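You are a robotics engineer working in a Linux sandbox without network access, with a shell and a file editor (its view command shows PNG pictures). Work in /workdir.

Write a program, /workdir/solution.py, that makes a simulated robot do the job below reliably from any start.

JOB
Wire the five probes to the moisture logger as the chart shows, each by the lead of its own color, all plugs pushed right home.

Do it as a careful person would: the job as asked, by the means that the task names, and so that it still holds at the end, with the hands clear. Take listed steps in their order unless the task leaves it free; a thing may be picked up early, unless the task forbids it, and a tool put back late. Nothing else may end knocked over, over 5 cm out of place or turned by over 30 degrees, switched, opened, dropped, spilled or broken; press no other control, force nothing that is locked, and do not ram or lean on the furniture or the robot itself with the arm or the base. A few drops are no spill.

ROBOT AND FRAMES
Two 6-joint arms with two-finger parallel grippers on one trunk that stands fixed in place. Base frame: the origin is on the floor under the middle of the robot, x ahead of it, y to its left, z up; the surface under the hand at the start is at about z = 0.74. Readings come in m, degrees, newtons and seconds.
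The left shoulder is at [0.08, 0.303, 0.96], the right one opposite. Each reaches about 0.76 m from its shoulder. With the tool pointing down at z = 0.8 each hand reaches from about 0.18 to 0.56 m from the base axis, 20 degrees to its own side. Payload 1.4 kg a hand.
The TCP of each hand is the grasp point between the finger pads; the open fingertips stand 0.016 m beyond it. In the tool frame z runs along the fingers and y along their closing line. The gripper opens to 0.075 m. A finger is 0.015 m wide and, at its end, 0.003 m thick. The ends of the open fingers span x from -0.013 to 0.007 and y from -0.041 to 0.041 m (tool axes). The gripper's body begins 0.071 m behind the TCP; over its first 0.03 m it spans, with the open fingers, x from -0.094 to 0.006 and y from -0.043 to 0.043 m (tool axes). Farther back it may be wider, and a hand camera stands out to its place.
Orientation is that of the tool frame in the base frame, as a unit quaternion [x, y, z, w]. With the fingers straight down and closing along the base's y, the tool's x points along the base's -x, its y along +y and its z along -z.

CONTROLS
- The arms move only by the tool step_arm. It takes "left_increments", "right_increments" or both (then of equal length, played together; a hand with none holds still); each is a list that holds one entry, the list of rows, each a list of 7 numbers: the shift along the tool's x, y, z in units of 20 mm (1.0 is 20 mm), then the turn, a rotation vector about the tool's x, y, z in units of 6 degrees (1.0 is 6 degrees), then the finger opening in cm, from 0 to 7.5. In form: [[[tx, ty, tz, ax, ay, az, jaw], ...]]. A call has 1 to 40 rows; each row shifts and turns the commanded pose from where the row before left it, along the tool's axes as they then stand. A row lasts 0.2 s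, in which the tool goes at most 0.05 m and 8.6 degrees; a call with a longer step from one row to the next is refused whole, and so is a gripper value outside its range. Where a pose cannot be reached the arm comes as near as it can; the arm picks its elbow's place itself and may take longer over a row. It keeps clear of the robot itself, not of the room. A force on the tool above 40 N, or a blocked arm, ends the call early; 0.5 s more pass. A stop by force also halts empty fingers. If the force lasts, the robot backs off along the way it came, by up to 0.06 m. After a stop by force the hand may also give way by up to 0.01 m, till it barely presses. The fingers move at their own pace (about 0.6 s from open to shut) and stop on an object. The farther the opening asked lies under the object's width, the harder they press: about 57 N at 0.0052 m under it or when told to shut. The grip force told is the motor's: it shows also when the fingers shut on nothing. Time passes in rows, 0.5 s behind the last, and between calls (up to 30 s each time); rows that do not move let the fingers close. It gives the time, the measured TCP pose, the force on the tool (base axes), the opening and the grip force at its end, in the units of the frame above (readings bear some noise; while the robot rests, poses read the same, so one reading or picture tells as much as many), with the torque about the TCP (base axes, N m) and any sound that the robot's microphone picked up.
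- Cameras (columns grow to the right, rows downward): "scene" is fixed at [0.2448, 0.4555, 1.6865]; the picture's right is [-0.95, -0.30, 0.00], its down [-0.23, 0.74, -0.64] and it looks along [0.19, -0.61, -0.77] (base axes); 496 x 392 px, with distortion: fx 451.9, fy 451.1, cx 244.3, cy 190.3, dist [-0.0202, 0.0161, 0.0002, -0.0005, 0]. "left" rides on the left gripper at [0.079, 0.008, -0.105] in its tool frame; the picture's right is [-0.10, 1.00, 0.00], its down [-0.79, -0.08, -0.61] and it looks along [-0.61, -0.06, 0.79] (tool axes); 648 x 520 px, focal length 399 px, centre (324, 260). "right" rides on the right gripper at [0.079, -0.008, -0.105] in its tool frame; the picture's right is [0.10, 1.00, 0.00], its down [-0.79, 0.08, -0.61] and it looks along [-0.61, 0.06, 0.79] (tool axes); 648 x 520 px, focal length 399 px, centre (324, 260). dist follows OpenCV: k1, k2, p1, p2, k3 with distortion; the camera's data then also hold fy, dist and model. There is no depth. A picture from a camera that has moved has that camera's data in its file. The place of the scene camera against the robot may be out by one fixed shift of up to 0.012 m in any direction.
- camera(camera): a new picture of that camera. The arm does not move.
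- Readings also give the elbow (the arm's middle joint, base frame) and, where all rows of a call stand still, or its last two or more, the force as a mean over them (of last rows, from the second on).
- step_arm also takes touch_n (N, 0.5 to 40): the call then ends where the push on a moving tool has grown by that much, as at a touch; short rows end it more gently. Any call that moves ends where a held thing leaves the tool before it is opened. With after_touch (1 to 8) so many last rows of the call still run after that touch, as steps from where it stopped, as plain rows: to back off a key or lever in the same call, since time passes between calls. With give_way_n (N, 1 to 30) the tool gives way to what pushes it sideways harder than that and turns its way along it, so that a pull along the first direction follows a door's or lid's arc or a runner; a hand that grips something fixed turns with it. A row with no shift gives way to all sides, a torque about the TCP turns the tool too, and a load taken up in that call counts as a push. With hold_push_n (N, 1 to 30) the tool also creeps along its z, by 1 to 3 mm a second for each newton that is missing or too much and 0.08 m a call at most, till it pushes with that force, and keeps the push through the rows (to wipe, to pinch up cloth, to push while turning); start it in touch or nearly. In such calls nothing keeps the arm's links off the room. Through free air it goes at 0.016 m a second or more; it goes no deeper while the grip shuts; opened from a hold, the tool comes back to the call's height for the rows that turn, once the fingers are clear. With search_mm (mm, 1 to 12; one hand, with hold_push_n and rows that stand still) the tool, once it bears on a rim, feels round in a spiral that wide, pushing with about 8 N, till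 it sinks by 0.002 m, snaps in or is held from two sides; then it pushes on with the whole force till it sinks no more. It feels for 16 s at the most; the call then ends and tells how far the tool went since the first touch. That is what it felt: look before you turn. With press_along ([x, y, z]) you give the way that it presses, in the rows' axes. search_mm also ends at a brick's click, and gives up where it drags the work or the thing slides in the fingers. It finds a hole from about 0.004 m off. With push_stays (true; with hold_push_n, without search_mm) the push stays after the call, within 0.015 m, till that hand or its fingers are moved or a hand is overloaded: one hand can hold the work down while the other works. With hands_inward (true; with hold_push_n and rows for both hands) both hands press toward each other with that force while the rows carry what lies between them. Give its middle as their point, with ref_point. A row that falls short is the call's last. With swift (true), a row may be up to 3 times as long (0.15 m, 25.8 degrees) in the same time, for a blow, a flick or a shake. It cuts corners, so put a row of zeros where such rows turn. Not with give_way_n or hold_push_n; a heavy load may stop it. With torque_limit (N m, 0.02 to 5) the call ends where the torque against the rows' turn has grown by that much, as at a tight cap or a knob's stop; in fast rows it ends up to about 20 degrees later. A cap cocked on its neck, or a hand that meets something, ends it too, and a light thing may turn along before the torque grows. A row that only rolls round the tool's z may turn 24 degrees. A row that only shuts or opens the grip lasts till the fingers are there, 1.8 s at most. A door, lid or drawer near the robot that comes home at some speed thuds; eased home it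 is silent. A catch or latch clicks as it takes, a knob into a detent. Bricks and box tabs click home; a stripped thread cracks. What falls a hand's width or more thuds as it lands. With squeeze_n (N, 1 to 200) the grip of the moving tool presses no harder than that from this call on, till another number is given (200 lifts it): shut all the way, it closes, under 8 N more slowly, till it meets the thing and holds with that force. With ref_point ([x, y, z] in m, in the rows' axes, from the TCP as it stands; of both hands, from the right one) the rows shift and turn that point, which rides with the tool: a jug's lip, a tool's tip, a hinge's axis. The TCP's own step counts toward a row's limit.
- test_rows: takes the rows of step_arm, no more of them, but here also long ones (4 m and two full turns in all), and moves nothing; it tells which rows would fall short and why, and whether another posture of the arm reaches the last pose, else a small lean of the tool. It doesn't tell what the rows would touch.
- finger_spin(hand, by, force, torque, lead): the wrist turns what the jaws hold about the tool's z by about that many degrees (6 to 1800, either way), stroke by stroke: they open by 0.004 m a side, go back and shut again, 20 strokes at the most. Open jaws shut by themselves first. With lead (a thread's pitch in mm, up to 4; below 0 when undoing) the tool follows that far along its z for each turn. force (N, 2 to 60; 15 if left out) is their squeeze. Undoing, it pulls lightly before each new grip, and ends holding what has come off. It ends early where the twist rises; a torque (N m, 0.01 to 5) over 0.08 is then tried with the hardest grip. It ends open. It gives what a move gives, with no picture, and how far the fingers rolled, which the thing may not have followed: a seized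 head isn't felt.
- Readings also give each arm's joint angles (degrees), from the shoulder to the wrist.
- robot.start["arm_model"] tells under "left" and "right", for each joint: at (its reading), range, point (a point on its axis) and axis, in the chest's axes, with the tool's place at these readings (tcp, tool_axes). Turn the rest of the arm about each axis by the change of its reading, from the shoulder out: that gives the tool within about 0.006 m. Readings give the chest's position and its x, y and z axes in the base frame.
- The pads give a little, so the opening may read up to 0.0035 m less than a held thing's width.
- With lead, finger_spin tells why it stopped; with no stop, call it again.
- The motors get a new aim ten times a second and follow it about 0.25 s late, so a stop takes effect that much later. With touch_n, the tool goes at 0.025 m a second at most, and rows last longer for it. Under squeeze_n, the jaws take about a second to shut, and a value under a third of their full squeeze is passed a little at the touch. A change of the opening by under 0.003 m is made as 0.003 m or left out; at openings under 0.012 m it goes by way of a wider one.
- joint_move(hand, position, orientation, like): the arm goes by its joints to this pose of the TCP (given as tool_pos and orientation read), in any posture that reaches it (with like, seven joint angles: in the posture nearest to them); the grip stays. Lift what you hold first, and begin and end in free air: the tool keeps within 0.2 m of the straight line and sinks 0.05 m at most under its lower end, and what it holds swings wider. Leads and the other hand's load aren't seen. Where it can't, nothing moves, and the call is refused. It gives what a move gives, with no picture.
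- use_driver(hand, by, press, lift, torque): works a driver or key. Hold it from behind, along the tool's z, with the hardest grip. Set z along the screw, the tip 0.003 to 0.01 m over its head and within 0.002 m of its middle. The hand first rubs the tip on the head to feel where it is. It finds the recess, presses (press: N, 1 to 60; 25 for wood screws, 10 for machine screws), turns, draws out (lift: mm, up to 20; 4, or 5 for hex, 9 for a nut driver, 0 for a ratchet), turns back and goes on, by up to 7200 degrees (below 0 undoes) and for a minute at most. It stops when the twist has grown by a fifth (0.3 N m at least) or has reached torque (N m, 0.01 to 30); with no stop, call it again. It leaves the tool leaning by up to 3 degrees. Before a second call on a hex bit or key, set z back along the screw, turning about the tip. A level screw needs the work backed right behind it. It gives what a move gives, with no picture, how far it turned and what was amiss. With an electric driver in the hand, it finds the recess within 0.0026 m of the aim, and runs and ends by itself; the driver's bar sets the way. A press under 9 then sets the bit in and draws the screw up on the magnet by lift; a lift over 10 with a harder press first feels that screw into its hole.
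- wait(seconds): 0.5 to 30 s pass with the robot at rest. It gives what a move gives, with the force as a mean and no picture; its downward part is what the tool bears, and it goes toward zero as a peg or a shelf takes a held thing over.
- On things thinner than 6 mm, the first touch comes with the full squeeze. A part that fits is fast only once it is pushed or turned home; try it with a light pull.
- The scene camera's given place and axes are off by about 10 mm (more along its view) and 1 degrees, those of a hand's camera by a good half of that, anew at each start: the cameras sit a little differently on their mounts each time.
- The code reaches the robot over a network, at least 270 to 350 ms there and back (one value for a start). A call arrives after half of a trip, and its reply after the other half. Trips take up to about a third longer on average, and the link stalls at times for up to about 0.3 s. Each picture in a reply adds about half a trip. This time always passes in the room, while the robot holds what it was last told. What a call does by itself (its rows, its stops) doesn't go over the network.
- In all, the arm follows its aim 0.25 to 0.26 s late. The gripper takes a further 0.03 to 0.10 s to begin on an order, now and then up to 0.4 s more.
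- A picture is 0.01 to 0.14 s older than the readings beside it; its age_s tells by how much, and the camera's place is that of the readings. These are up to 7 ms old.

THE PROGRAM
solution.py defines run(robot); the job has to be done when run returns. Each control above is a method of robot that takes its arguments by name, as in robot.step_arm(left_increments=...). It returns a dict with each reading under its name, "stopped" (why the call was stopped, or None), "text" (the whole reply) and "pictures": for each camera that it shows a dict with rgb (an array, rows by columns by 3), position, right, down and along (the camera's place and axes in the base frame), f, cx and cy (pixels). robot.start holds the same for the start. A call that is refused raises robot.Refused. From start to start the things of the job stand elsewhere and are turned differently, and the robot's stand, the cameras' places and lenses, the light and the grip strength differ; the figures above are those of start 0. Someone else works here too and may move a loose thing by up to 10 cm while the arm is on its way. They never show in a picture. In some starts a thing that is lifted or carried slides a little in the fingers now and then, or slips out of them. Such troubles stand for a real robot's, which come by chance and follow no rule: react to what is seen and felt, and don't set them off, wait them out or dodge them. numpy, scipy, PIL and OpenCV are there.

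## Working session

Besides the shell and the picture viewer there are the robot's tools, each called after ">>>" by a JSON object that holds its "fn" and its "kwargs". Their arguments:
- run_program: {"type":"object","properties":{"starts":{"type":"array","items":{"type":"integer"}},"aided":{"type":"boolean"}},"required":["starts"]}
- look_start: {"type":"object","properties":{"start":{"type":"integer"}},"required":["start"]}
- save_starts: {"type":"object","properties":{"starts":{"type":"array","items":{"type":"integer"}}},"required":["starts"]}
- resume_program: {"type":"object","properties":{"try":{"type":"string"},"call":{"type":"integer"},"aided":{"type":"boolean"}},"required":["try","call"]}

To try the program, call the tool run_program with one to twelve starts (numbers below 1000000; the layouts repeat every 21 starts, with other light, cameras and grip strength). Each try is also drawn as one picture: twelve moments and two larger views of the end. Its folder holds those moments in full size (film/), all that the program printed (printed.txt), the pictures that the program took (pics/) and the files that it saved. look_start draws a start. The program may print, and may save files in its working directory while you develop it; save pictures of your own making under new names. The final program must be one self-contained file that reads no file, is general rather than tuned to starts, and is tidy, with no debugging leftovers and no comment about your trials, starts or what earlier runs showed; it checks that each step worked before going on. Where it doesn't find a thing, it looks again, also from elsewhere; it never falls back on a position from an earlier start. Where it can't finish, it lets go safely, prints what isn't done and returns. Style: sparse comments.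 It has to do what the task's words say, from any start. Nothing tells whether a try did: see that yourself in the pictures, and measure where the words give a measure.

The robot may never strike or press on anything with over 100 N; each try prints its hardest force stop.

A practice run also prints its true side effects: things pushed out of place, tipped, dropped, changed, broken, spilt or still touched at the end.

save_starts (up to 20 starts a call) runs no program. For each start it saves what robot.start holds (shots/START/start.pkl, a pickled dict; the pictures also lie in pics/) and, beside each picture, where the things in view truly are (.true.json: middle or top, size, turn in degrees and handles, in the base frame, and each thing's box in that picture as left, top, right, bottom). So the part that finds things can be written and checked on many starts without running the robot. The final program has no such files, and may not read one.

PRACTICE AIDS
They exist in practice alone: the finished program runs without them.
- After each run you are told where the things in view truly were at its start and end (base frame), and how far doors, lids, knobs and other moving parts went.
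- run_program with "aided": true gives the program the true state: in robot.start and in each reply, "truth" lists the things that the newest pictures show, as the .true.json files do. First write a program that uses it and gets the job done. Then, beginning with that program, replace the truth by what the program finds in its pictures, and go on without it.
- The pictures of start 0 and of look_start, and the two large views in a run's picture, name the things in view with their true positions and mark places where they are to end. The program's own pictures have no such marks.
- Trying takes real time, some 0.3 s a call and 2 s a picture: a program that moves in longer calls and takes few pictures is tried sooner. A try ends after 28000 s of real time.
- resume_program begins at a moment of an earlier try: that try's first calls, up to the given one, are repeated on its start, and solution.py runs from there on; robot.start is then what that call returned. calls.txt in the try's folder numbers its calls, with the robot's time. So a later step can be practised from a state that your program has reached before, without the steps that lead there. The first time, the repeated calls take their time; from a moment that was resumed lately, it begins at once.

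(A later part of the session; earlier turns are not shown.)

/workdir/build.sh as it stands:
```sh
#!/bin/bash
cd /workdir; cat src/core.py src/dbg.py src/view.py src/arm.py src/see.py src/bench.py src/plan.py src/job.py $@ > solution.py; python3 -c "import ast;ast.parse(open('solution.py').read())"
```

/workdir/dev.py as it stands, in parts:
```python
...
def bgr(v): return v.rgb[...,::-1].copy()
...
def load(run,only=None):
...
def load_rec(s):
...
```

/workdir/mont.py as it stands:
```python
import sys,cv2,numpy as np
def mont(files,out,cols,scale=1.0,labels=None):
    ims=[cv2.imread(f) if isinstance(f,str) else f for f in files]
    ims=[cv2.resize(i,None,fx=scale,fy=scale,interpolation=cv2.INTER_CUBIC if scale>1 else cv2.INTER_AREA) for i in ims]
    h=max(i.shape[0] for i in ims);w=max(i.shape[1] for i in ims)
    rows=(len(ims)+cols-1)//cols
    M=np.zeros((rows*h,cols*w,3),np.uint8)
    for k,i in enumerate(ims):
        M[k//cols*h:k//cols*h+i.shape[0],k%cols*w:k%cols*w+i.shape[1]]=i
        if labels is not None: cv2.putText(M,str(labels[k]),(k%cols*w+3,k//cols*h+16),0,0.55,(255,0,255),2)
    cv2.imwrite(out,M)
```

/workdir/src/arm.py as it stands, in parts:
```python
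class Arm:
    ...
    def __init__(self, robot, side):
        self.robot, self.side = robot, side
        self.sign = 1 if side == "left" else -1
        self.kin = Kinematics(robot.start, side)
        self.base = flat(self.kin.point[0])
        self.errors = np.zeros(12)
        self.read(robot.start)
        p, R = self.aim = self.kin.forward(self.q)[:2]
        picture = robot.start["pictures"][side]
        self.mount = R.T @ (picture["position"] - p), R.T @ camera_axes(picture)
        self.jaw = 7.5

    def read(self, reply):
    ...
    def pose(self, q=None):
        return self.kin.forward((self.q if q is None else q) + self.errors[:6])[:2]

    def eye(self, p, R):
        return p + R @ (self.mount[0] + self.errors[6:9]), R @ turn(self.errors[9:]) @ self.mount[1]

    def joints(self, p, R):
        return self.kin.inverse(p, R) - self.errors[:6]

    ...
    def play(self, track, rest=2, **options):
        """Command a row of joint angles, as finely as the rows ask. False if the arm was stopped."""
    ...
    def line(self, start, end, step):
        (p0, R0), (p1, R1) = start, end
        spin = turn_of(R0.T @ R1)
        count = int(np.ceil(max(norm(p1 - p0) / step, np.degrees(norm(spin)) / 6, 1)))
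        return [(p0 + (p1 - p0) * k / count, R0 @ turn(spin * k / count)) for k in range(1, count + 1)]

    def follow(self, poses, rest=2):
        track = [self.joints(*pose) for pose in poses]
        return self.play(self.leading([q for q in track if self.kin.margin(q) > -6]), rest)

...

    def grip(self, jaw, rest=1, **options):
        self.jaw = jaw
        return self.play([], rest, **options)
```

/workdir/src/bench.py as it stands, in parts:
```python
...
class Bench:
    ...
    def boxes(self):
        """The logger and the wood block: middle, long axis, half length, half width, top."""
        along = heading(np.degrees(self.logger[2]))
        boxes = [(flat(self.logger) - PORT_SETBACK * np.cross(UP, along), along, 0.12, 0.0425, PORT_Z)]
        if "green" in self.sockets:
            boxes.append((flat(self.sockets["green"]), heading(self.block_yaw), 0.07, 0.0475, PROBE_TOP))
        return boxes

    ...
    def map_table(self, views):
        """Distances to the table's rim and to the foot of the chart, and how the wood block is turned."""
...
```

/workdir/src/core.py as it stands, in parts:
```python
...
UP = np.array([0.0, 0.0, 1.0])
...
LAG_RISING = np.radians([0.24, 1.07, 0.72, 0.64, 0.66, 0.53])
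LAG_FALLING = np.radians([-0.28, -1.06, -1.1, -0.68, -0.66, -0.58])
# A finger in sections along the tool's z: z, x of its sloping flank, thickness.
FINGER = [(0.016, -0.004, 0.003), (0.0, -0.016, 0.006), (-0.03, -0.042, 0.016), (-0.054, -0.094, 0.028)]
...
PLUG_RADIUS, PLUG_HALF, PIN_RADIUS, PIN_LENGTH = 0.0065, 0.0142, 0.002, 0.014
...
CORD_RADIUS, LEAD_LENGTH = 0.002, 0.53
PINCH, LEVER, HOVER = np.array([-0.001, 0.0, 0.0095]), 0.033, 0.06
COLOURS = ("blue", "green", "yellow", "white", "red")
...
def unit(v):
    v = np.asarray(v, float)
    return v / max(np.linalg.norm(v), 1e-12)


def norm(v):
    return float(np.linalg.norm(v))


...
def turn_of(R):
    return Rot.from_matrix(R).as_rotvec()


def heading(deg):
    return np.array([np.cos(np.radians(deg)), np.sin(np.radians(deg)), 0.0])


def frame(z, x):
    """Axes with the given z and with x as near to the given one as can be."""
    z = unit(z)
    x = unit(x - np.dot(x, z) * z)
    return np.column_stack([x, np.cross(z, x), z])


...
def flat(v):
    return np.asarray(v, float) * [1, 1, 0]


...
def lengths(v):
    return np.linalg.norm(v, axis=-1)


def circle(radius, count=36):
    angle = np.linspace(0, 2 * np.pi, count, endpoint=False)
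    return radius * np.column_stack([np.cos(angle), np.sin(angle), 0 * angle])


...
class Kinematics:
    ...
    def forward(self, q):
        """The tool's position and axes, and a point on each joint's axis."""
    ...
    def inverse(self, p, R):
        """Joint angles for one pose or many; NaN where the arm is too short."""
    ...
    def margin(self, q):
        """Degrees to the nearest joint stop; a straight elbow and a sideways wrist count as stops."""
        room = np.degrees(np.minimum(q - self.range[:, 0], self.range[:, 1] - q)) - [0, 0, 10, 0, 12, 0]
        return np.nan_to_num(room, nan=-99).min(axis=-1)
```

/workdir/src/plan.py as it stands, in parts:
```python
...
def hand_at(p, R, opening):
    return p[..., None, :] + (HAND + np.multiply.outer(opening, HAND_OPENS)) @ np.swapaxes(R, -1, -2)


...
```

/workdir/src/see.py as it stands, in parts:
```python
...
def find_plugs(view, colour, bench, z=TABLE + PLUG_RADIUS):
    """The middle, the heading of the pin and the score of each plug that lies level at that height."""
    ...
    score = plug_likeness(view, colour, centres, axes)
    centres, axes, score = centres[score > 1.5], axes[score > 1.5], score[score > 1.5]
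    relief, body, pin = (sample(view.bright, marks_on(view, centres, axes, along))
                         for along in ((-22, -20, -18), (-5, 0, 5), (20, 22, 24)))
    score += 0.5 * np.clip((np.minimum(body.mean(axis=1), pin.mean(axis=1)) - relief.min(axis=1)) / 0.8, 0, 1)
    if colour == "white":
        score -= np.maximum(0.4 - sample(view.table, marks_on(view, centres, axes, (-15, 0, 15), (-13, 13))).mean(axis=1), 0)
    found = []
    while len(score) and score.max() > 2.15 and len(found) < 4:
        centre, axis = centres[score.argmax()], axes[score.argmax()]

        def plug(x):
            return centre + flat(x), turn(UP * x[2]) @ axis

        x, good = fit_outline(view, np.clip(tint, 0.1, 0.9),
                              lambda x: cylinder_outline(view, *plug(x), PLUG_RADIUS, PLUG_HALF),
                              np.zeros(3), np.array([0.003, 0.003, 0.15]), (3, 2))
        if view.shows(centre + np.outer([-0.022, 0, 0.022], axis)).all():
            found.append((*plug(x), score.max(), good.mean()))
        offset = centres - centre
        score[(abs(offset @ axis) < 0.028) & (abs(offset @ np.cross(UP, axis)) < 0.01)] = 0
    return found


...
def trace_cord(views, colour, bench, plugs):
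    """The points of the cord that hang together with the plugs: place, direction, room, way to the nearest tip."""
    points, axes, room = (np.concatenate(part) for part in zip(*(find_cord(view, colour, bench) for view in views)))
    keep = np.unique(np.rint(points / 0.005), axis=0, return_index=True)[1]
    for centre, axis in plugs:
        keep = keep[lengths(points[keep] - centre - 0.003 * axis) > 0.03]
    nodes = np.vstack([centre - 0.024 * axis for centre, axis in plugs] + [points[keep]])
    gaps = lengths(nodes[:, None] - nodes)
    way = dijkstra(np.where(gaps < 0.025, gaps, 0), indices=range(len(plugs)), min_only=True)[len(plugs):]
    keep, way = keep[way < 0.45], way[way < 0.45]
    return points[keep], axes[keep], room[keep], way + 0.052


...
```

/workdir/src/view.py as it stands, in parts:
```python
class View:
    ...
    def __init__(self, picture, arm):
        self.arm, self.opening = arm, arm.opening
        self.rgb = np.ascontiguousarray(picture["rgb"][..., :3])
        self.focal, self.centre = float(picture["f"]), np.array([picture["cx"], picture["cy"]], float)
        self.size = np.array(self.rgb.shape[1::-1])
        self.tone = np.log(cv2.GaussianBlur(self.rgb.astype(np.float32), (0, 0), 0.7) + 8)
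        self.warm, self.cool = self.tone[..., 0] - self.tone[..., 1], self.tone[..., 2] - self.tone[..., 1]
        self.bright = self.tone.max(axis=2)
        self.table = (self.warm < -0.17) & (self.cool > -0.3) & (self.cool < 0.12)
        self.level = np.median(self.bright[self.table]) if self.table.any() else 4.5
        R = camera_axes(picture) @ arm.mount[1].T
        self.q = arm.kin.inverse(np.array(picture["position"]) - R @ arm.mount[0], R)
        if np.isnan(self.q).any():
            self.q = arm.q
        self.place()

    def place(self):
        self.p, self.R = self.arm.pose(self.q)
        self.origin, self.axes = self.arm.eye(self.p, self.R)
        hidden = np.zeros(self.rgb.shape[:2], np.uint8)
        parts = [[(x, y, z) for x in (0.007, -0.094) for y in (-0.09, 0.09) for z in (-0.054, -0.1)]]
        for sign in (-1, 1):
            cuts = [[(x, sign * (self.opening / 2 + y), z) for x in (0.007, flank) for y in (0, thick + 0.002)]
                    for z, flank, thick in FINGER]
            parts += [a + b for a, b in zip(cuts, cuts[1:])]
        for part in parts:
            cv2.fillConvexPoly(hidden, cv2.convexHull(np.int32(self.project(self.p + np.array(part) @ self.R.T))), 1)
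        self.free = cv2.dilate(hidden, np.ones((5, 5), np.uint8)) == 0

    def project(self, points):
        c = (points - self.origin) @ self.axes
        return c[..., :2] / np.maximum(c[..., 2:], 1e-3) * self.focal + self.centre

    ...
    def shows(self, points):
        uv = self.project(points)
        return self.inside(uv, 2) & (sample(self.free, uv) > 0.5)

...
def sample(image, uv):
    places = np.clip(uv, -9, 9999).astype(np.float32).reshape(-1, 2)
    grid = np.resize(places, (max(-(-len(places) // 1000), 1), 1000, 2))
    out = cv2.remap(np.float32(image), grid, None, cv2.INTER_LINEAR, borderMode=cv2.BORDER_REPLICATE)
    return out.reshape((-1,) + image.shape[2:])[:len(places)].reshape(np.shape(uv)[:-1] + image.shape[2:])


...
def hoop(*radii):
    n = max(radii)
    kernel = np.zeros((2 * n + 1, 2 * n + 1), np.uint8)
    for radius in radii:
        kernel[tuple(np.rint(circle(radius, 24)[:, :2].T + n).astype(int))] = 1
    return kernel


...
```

View /workdir/v/b.png

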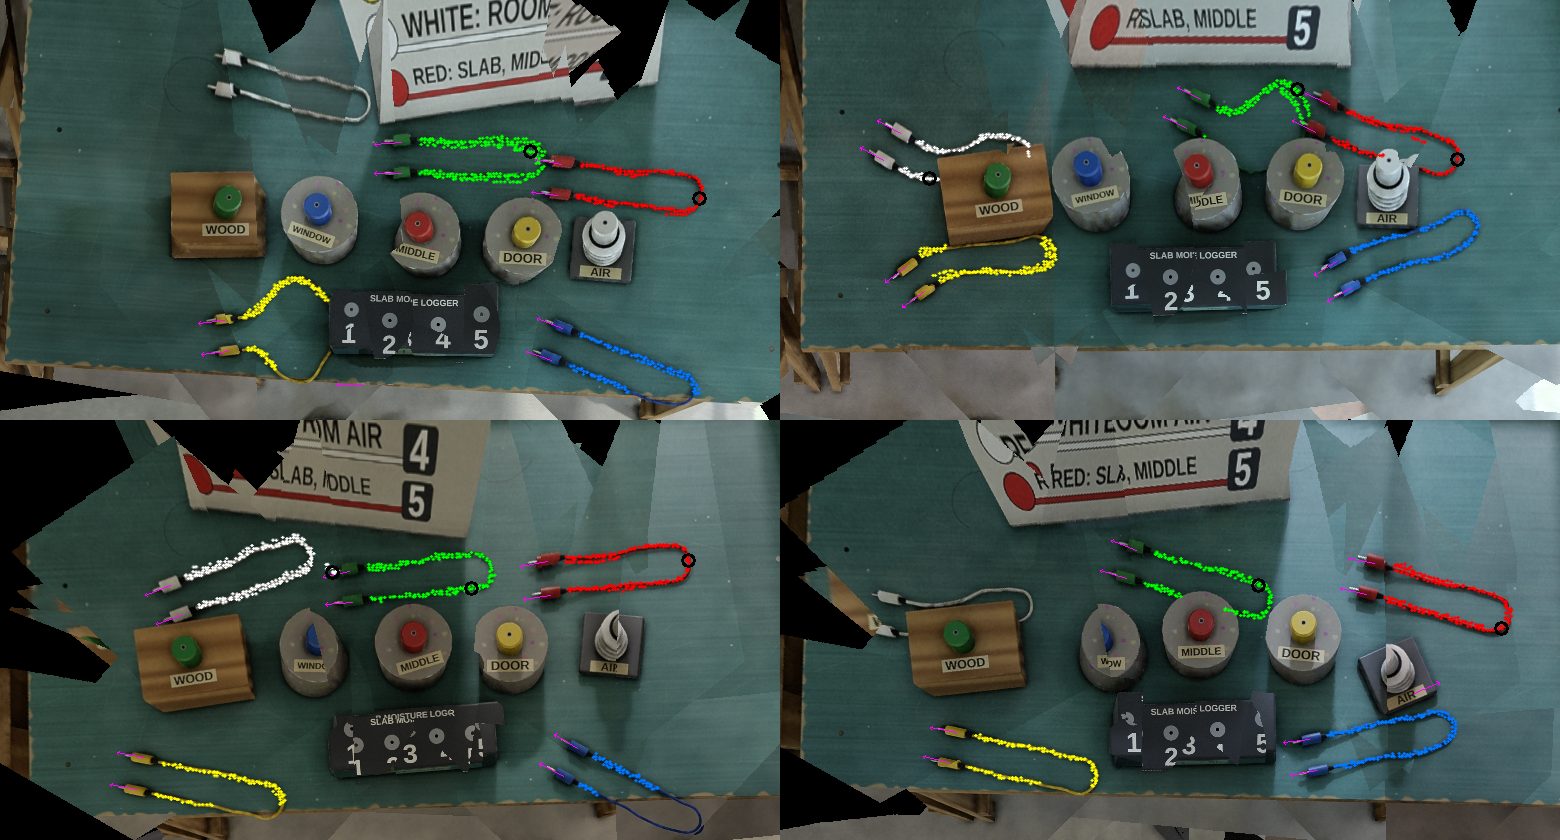

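```bash
cd /workdir && cat > t9.py <<'EOF'
from dev import *
import dev
dev.log=lambda *a:None
R={c:([],[]) for c in COLOURS}; ims=[];lab=[]
for s in ('013_start0','013_start15',22,23,24,26,30,33,36,38):
    job,V=load(s) if isinstance(s,str) else load_rec(s); b=job.bench
    if isinstance(s,str): V=V[:-1]
    b.map_table(V)
    T=[t for v in V for t in v.truth]
    lg=[t for t in T if 'logger' in t['name']][0]; off=flat(b.boxes()[0][0]-lg['centre'])
    for c in COLOURS:
        P=np.array([t['centre'] for t in T if t['name']==c+' probe plug'])+off
        for v in V:
            for C,d,sc,e in find_plugs(v,c,b):
                ok=lengths(P-C).min()<0.025
                R[c][0 if ok else 1].append((sc,e))
                if not ok or (c=='white' and sc<2.25):
                    u=np.int32(v.project(C)); im=cv2.copyMakeBorder(bgr(v),50,50,50,50,0); ims.append(im[u[1]:u[1]+100,u[0]:u[0]+100]); lab.append(f'{"T" if ok else "F"}{c[0]} {sc:.2f} {e:.2f}')
for c in COLOURS:
    t,f=map(np.array,R[c]); print(c,len(t),np.percentile(t[:,0],[5,25,50]).round(2).tolist(),np.percentile(t[:,1],[5,25,50]).round(2).tolist(),len(f))
mont(ims[:40],'v/a.png',8,1.8,lab)
EOF
python3 t9.py
```

```text
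blue 80 [2.32, 2.49, 2.5] [0.5, 0.59, 0.62] 0
green 72 [2.28, 2.49, 2.5] [0.53, 0.59, 0.66] 0
yellow 68 [2.27, 2.42, 2.47] [0.48, 0.56, 0.62] 1
white 36 [2.29, 2.5, 2.5] [0.56, 0.74, 0.86] 3
red 60 [2.46, 2.5, 2.5] [0.47, 0.62, 0.7] 0
```

View /workdir/v/a.png

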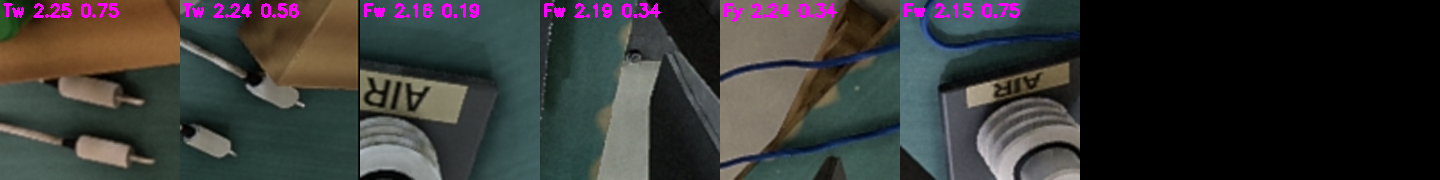

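```bash
cd /workdir && python3 - <<'EOF'
s=open('src/see.py').read()
s=s.replace("score.max() > 2.15 and","score.max() > 2.2 and")
s=s.replace("        if view.shows(centre + np.outer([-0.022, 0, 0.022], axis)).all():","        if good.mean() > 0.36 and view.shows(centre + np.outer([-0.022, 0, 0.022], axis)).all():")
s=s.replace('''    for centre, axis in plugs:
        keep = keep[lengths(points[keep] - centre - 0.003 * axis) > 0.03]
''','''    for centre, axis in itertools.chain(*bench.plugs.values()):
        keep = keep[lengths(points[keep] - centre - 0.003 * axis) > 0.03]
''')
s+='''

def level_grid(centre, yaw, half, cell):
    a, b = np.meshgrid(*(np.arange(-round(h / cell), round(h / cell) + 1) * cell for h in half), indexing="ij")
    return centre + a[..., None] * heading(yaw) + b[..., None] * heading(yaw + 90)


def pattern(view, points):
    """The fine detail that a picture shows on a level grid, and how far each place of it counts."""
    plan = sample(view.tone, view.project(points))
    seen = cv2.GaussianBlur(np.float32(cv2.erode(np.uint8(view.shows(points)), np.ones((9, 9)))), (0, 0), 1.5)
    return (cv2.GaussianBlur(plan, (0, 0), 1) - cv2.GaussianBlur(plan, (0, 0), 2.5)) * seen[..., None], seen


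def match(wide, patch):
    """How well a pattern fits in a wider one, and by how many cells it then lies off the middle."""
    def product(a, b):
        return cv2.matchTemplate(np.float32(a), np.float32(b), cv2.TM_CCORR)

    energy = np.sum(patch[0] ** 2, axis=2)
    shared = product(wide[1] ** 2, energy) + 0.1 * energy.sum()
    score = product(wide[0], patch[0]) / np.sqrt(shared * (abs(product(np.sum(wide[0] ** 2, axis=2), patch[1] ** 2)) + 0.1 * shared))
    i, j = np.add(np.unravel_index(score[1:-1, 1:-1].argmax(), np.subtract(score.shape, 2)), 1)
    fine = [np.clip((c - a) / max(4 * b - 2 * a - 2 * c, 1e-9), -1, 1) for a, b, c in (score[i - 1:i + 2, j], score[i, j - 1:j + 2])]
    return score[i, j], np.array([i, j]) + fine - np.array(score.shape) // 2


def find_hole(view, guess, reach):
    """The middle of the dark spot nearest to the guess, on the guess's level, or None."""
    points = level_grid(guess, 0, (reach + 0.004,) * 2, 0.0003)
    plan = cv2.GaussianBlur(sample(view.bright, view.project(points)), (0, 0), 1)
    seen = cv2.erode(np.uint8(view.shows(points)), hoop(9)) * (lengths(points - guess) < reach)
    depth = (cv2.erode(plan, hoop(9)) - cv2.dilate(plan, hoop(1, 3))) * seen
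    if depth.max() < 0.25:
        return None
    near = lengths(points - points[np.unravel_index(depth.argmax(), depth.shape)]) < 0.0028
    dark = np.maximum(np.median(plan[near]) / 2 + plan[near].min() / 2 + 0.1 - plan[near], 0)
    return np.average(points[near], axis=0, weights=dark)
'''
open('src/see.py','w').write(s)

s=open('src/view.py').read()
s=s.replace('''        self.free = cv2.dilate(hidden''','''        if self.held is not None:
            tip, axis = self.held
            ring = circle(1.0, 12) @ frame(axis, np.array([0.0, 1, 0])).T
            for radius, ends in ((PIN_RADIUS, (0, PIN_LENGTH)), (PLUG_RADIUS, (PIN_LENGTH, 0.06))):
                parts.append(np.vstack([tip - end * axis + radius * ring for end in ends]))
        self.free = cv2.dilate(hidden''')
a='''        for part in parts:
            cv2.fillConvexPoly(hidden, cv2.convexHull(np.int32(self.project(self.p + np.array(part) @ self.R.T))), 1)
'''
s=s.replace(a,'').replace("        self.free = cv2.dilate(hidden",a+"        self.free = cv2.dilate(hidden")
s=s.replace("self.arm, self.opening = arm, arm.opening","self.arm, self.opening, self.held = arm, arm.opening, arm.held")
open('src/view.py','w').write(s)

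s=open('src/arm.py').read()
s=s.replace("        self.jaw = 7.5\n","        self.jaw, self.held = 7.5, None\n")
s=s.replace('''    def grip(self''','''    def travel(self, p, R):
        """Go up, across above all that stands on the table, and down."""
        def raised(p, R):
            rise = max(TRAVEL_Z - hand_at(p, R, self.opening)[:, 2].min(), 0)
            places = p + rise * (UP + np.outer(np.arange(0, 1.01, 0.1), unit(self.base - flat(p))))
            return places[np.minimum(self.margin(places, R), 2).argmax()], R

        now = self.pose()
        first, last = raised(*now), raised(p, R)
        track = np.linspace(self.joints(*first), self.joints(*last), 40)
        if np.isnan(track).any():
            return False
        count = np.degrees(np.abs(track[-1] - track[0]) * [1.5, 1.5, 1.5, 1, 1, 1]).max() / 6
        across = [raised(*self.pose(q)) for q in np.linspace(track[0], track[-1], int(count) + 2)[1:]]
        return self.follow(self.line(now, first, 0.03) + across + self.line(last, (p, R), 0.025))

    def trim(self, p, R, tries=2):
        """Take out what the joints' friction has left of a move to this pose."""
        target = self.joints(p, R)
        for _ in range(tries):
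            aim, miss = self.kin.inverse(*self.aim), target - self.q
            if norm(self.pose()[0] - p) < 0.0012:
                break
            lag = np.where(miss > 0, LAG_RISING, LAG_FALLING)
            aim = np.where(abs(miss) < np.radians(0.08), aim, np.where((aim - self.q) / lag > 0.4, aim + miss, target + 0.85 * lag))
            self.play([aim], 1)

    def press(self, force, way, rows=1):
        """Bear on something with this force, with the joints ready to go on along the given way."""
        p, R, points = self.kin.forward(self.q)
        axes = np.array([turn_of(self.kin.forward(self.q + 1e-3 * step)[1] @ R.T) for step in np.eye(6)]) / 1e-3
        tip = p + R @ self.held[0]
        spring = np.cross(axes, tip - points) @ force / STIFFNESS
        motion = self.kin.inverse(p + 0.001 * unit(way), R) - self.q
        lag = np.where(motion > 0, LAG_RISING, LAG_FALLING) * np.minimum(abs(motion) / 0.0007, 1)
        return self.play(np.linspace(self.kin.inverse(*self.aim), self.q + spring + lag, rows + 1)[1:], 1)

    def grip(self''')
open('src/arm.py','w').write(s)
s=open('src/core.py').read()
s=s.replace("# A finger in","STIFFNESS = np.array([80.0, 80, 80, 10, 10, 10])\n# A finger in")
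s=s.replace("PINCH, LEVER, HOVER = np.array([-0.001, 0.0, 0.0095]), 0.033, 0.06","PINCH, LEVER, HOVER, TRAVEL_Z = np.array([-0.001, 0.0, 0.0095]), 0.033, 0.06, 0.89")
open('src/core.py','w').write(s)
EOF
```

```text
(no output)
```

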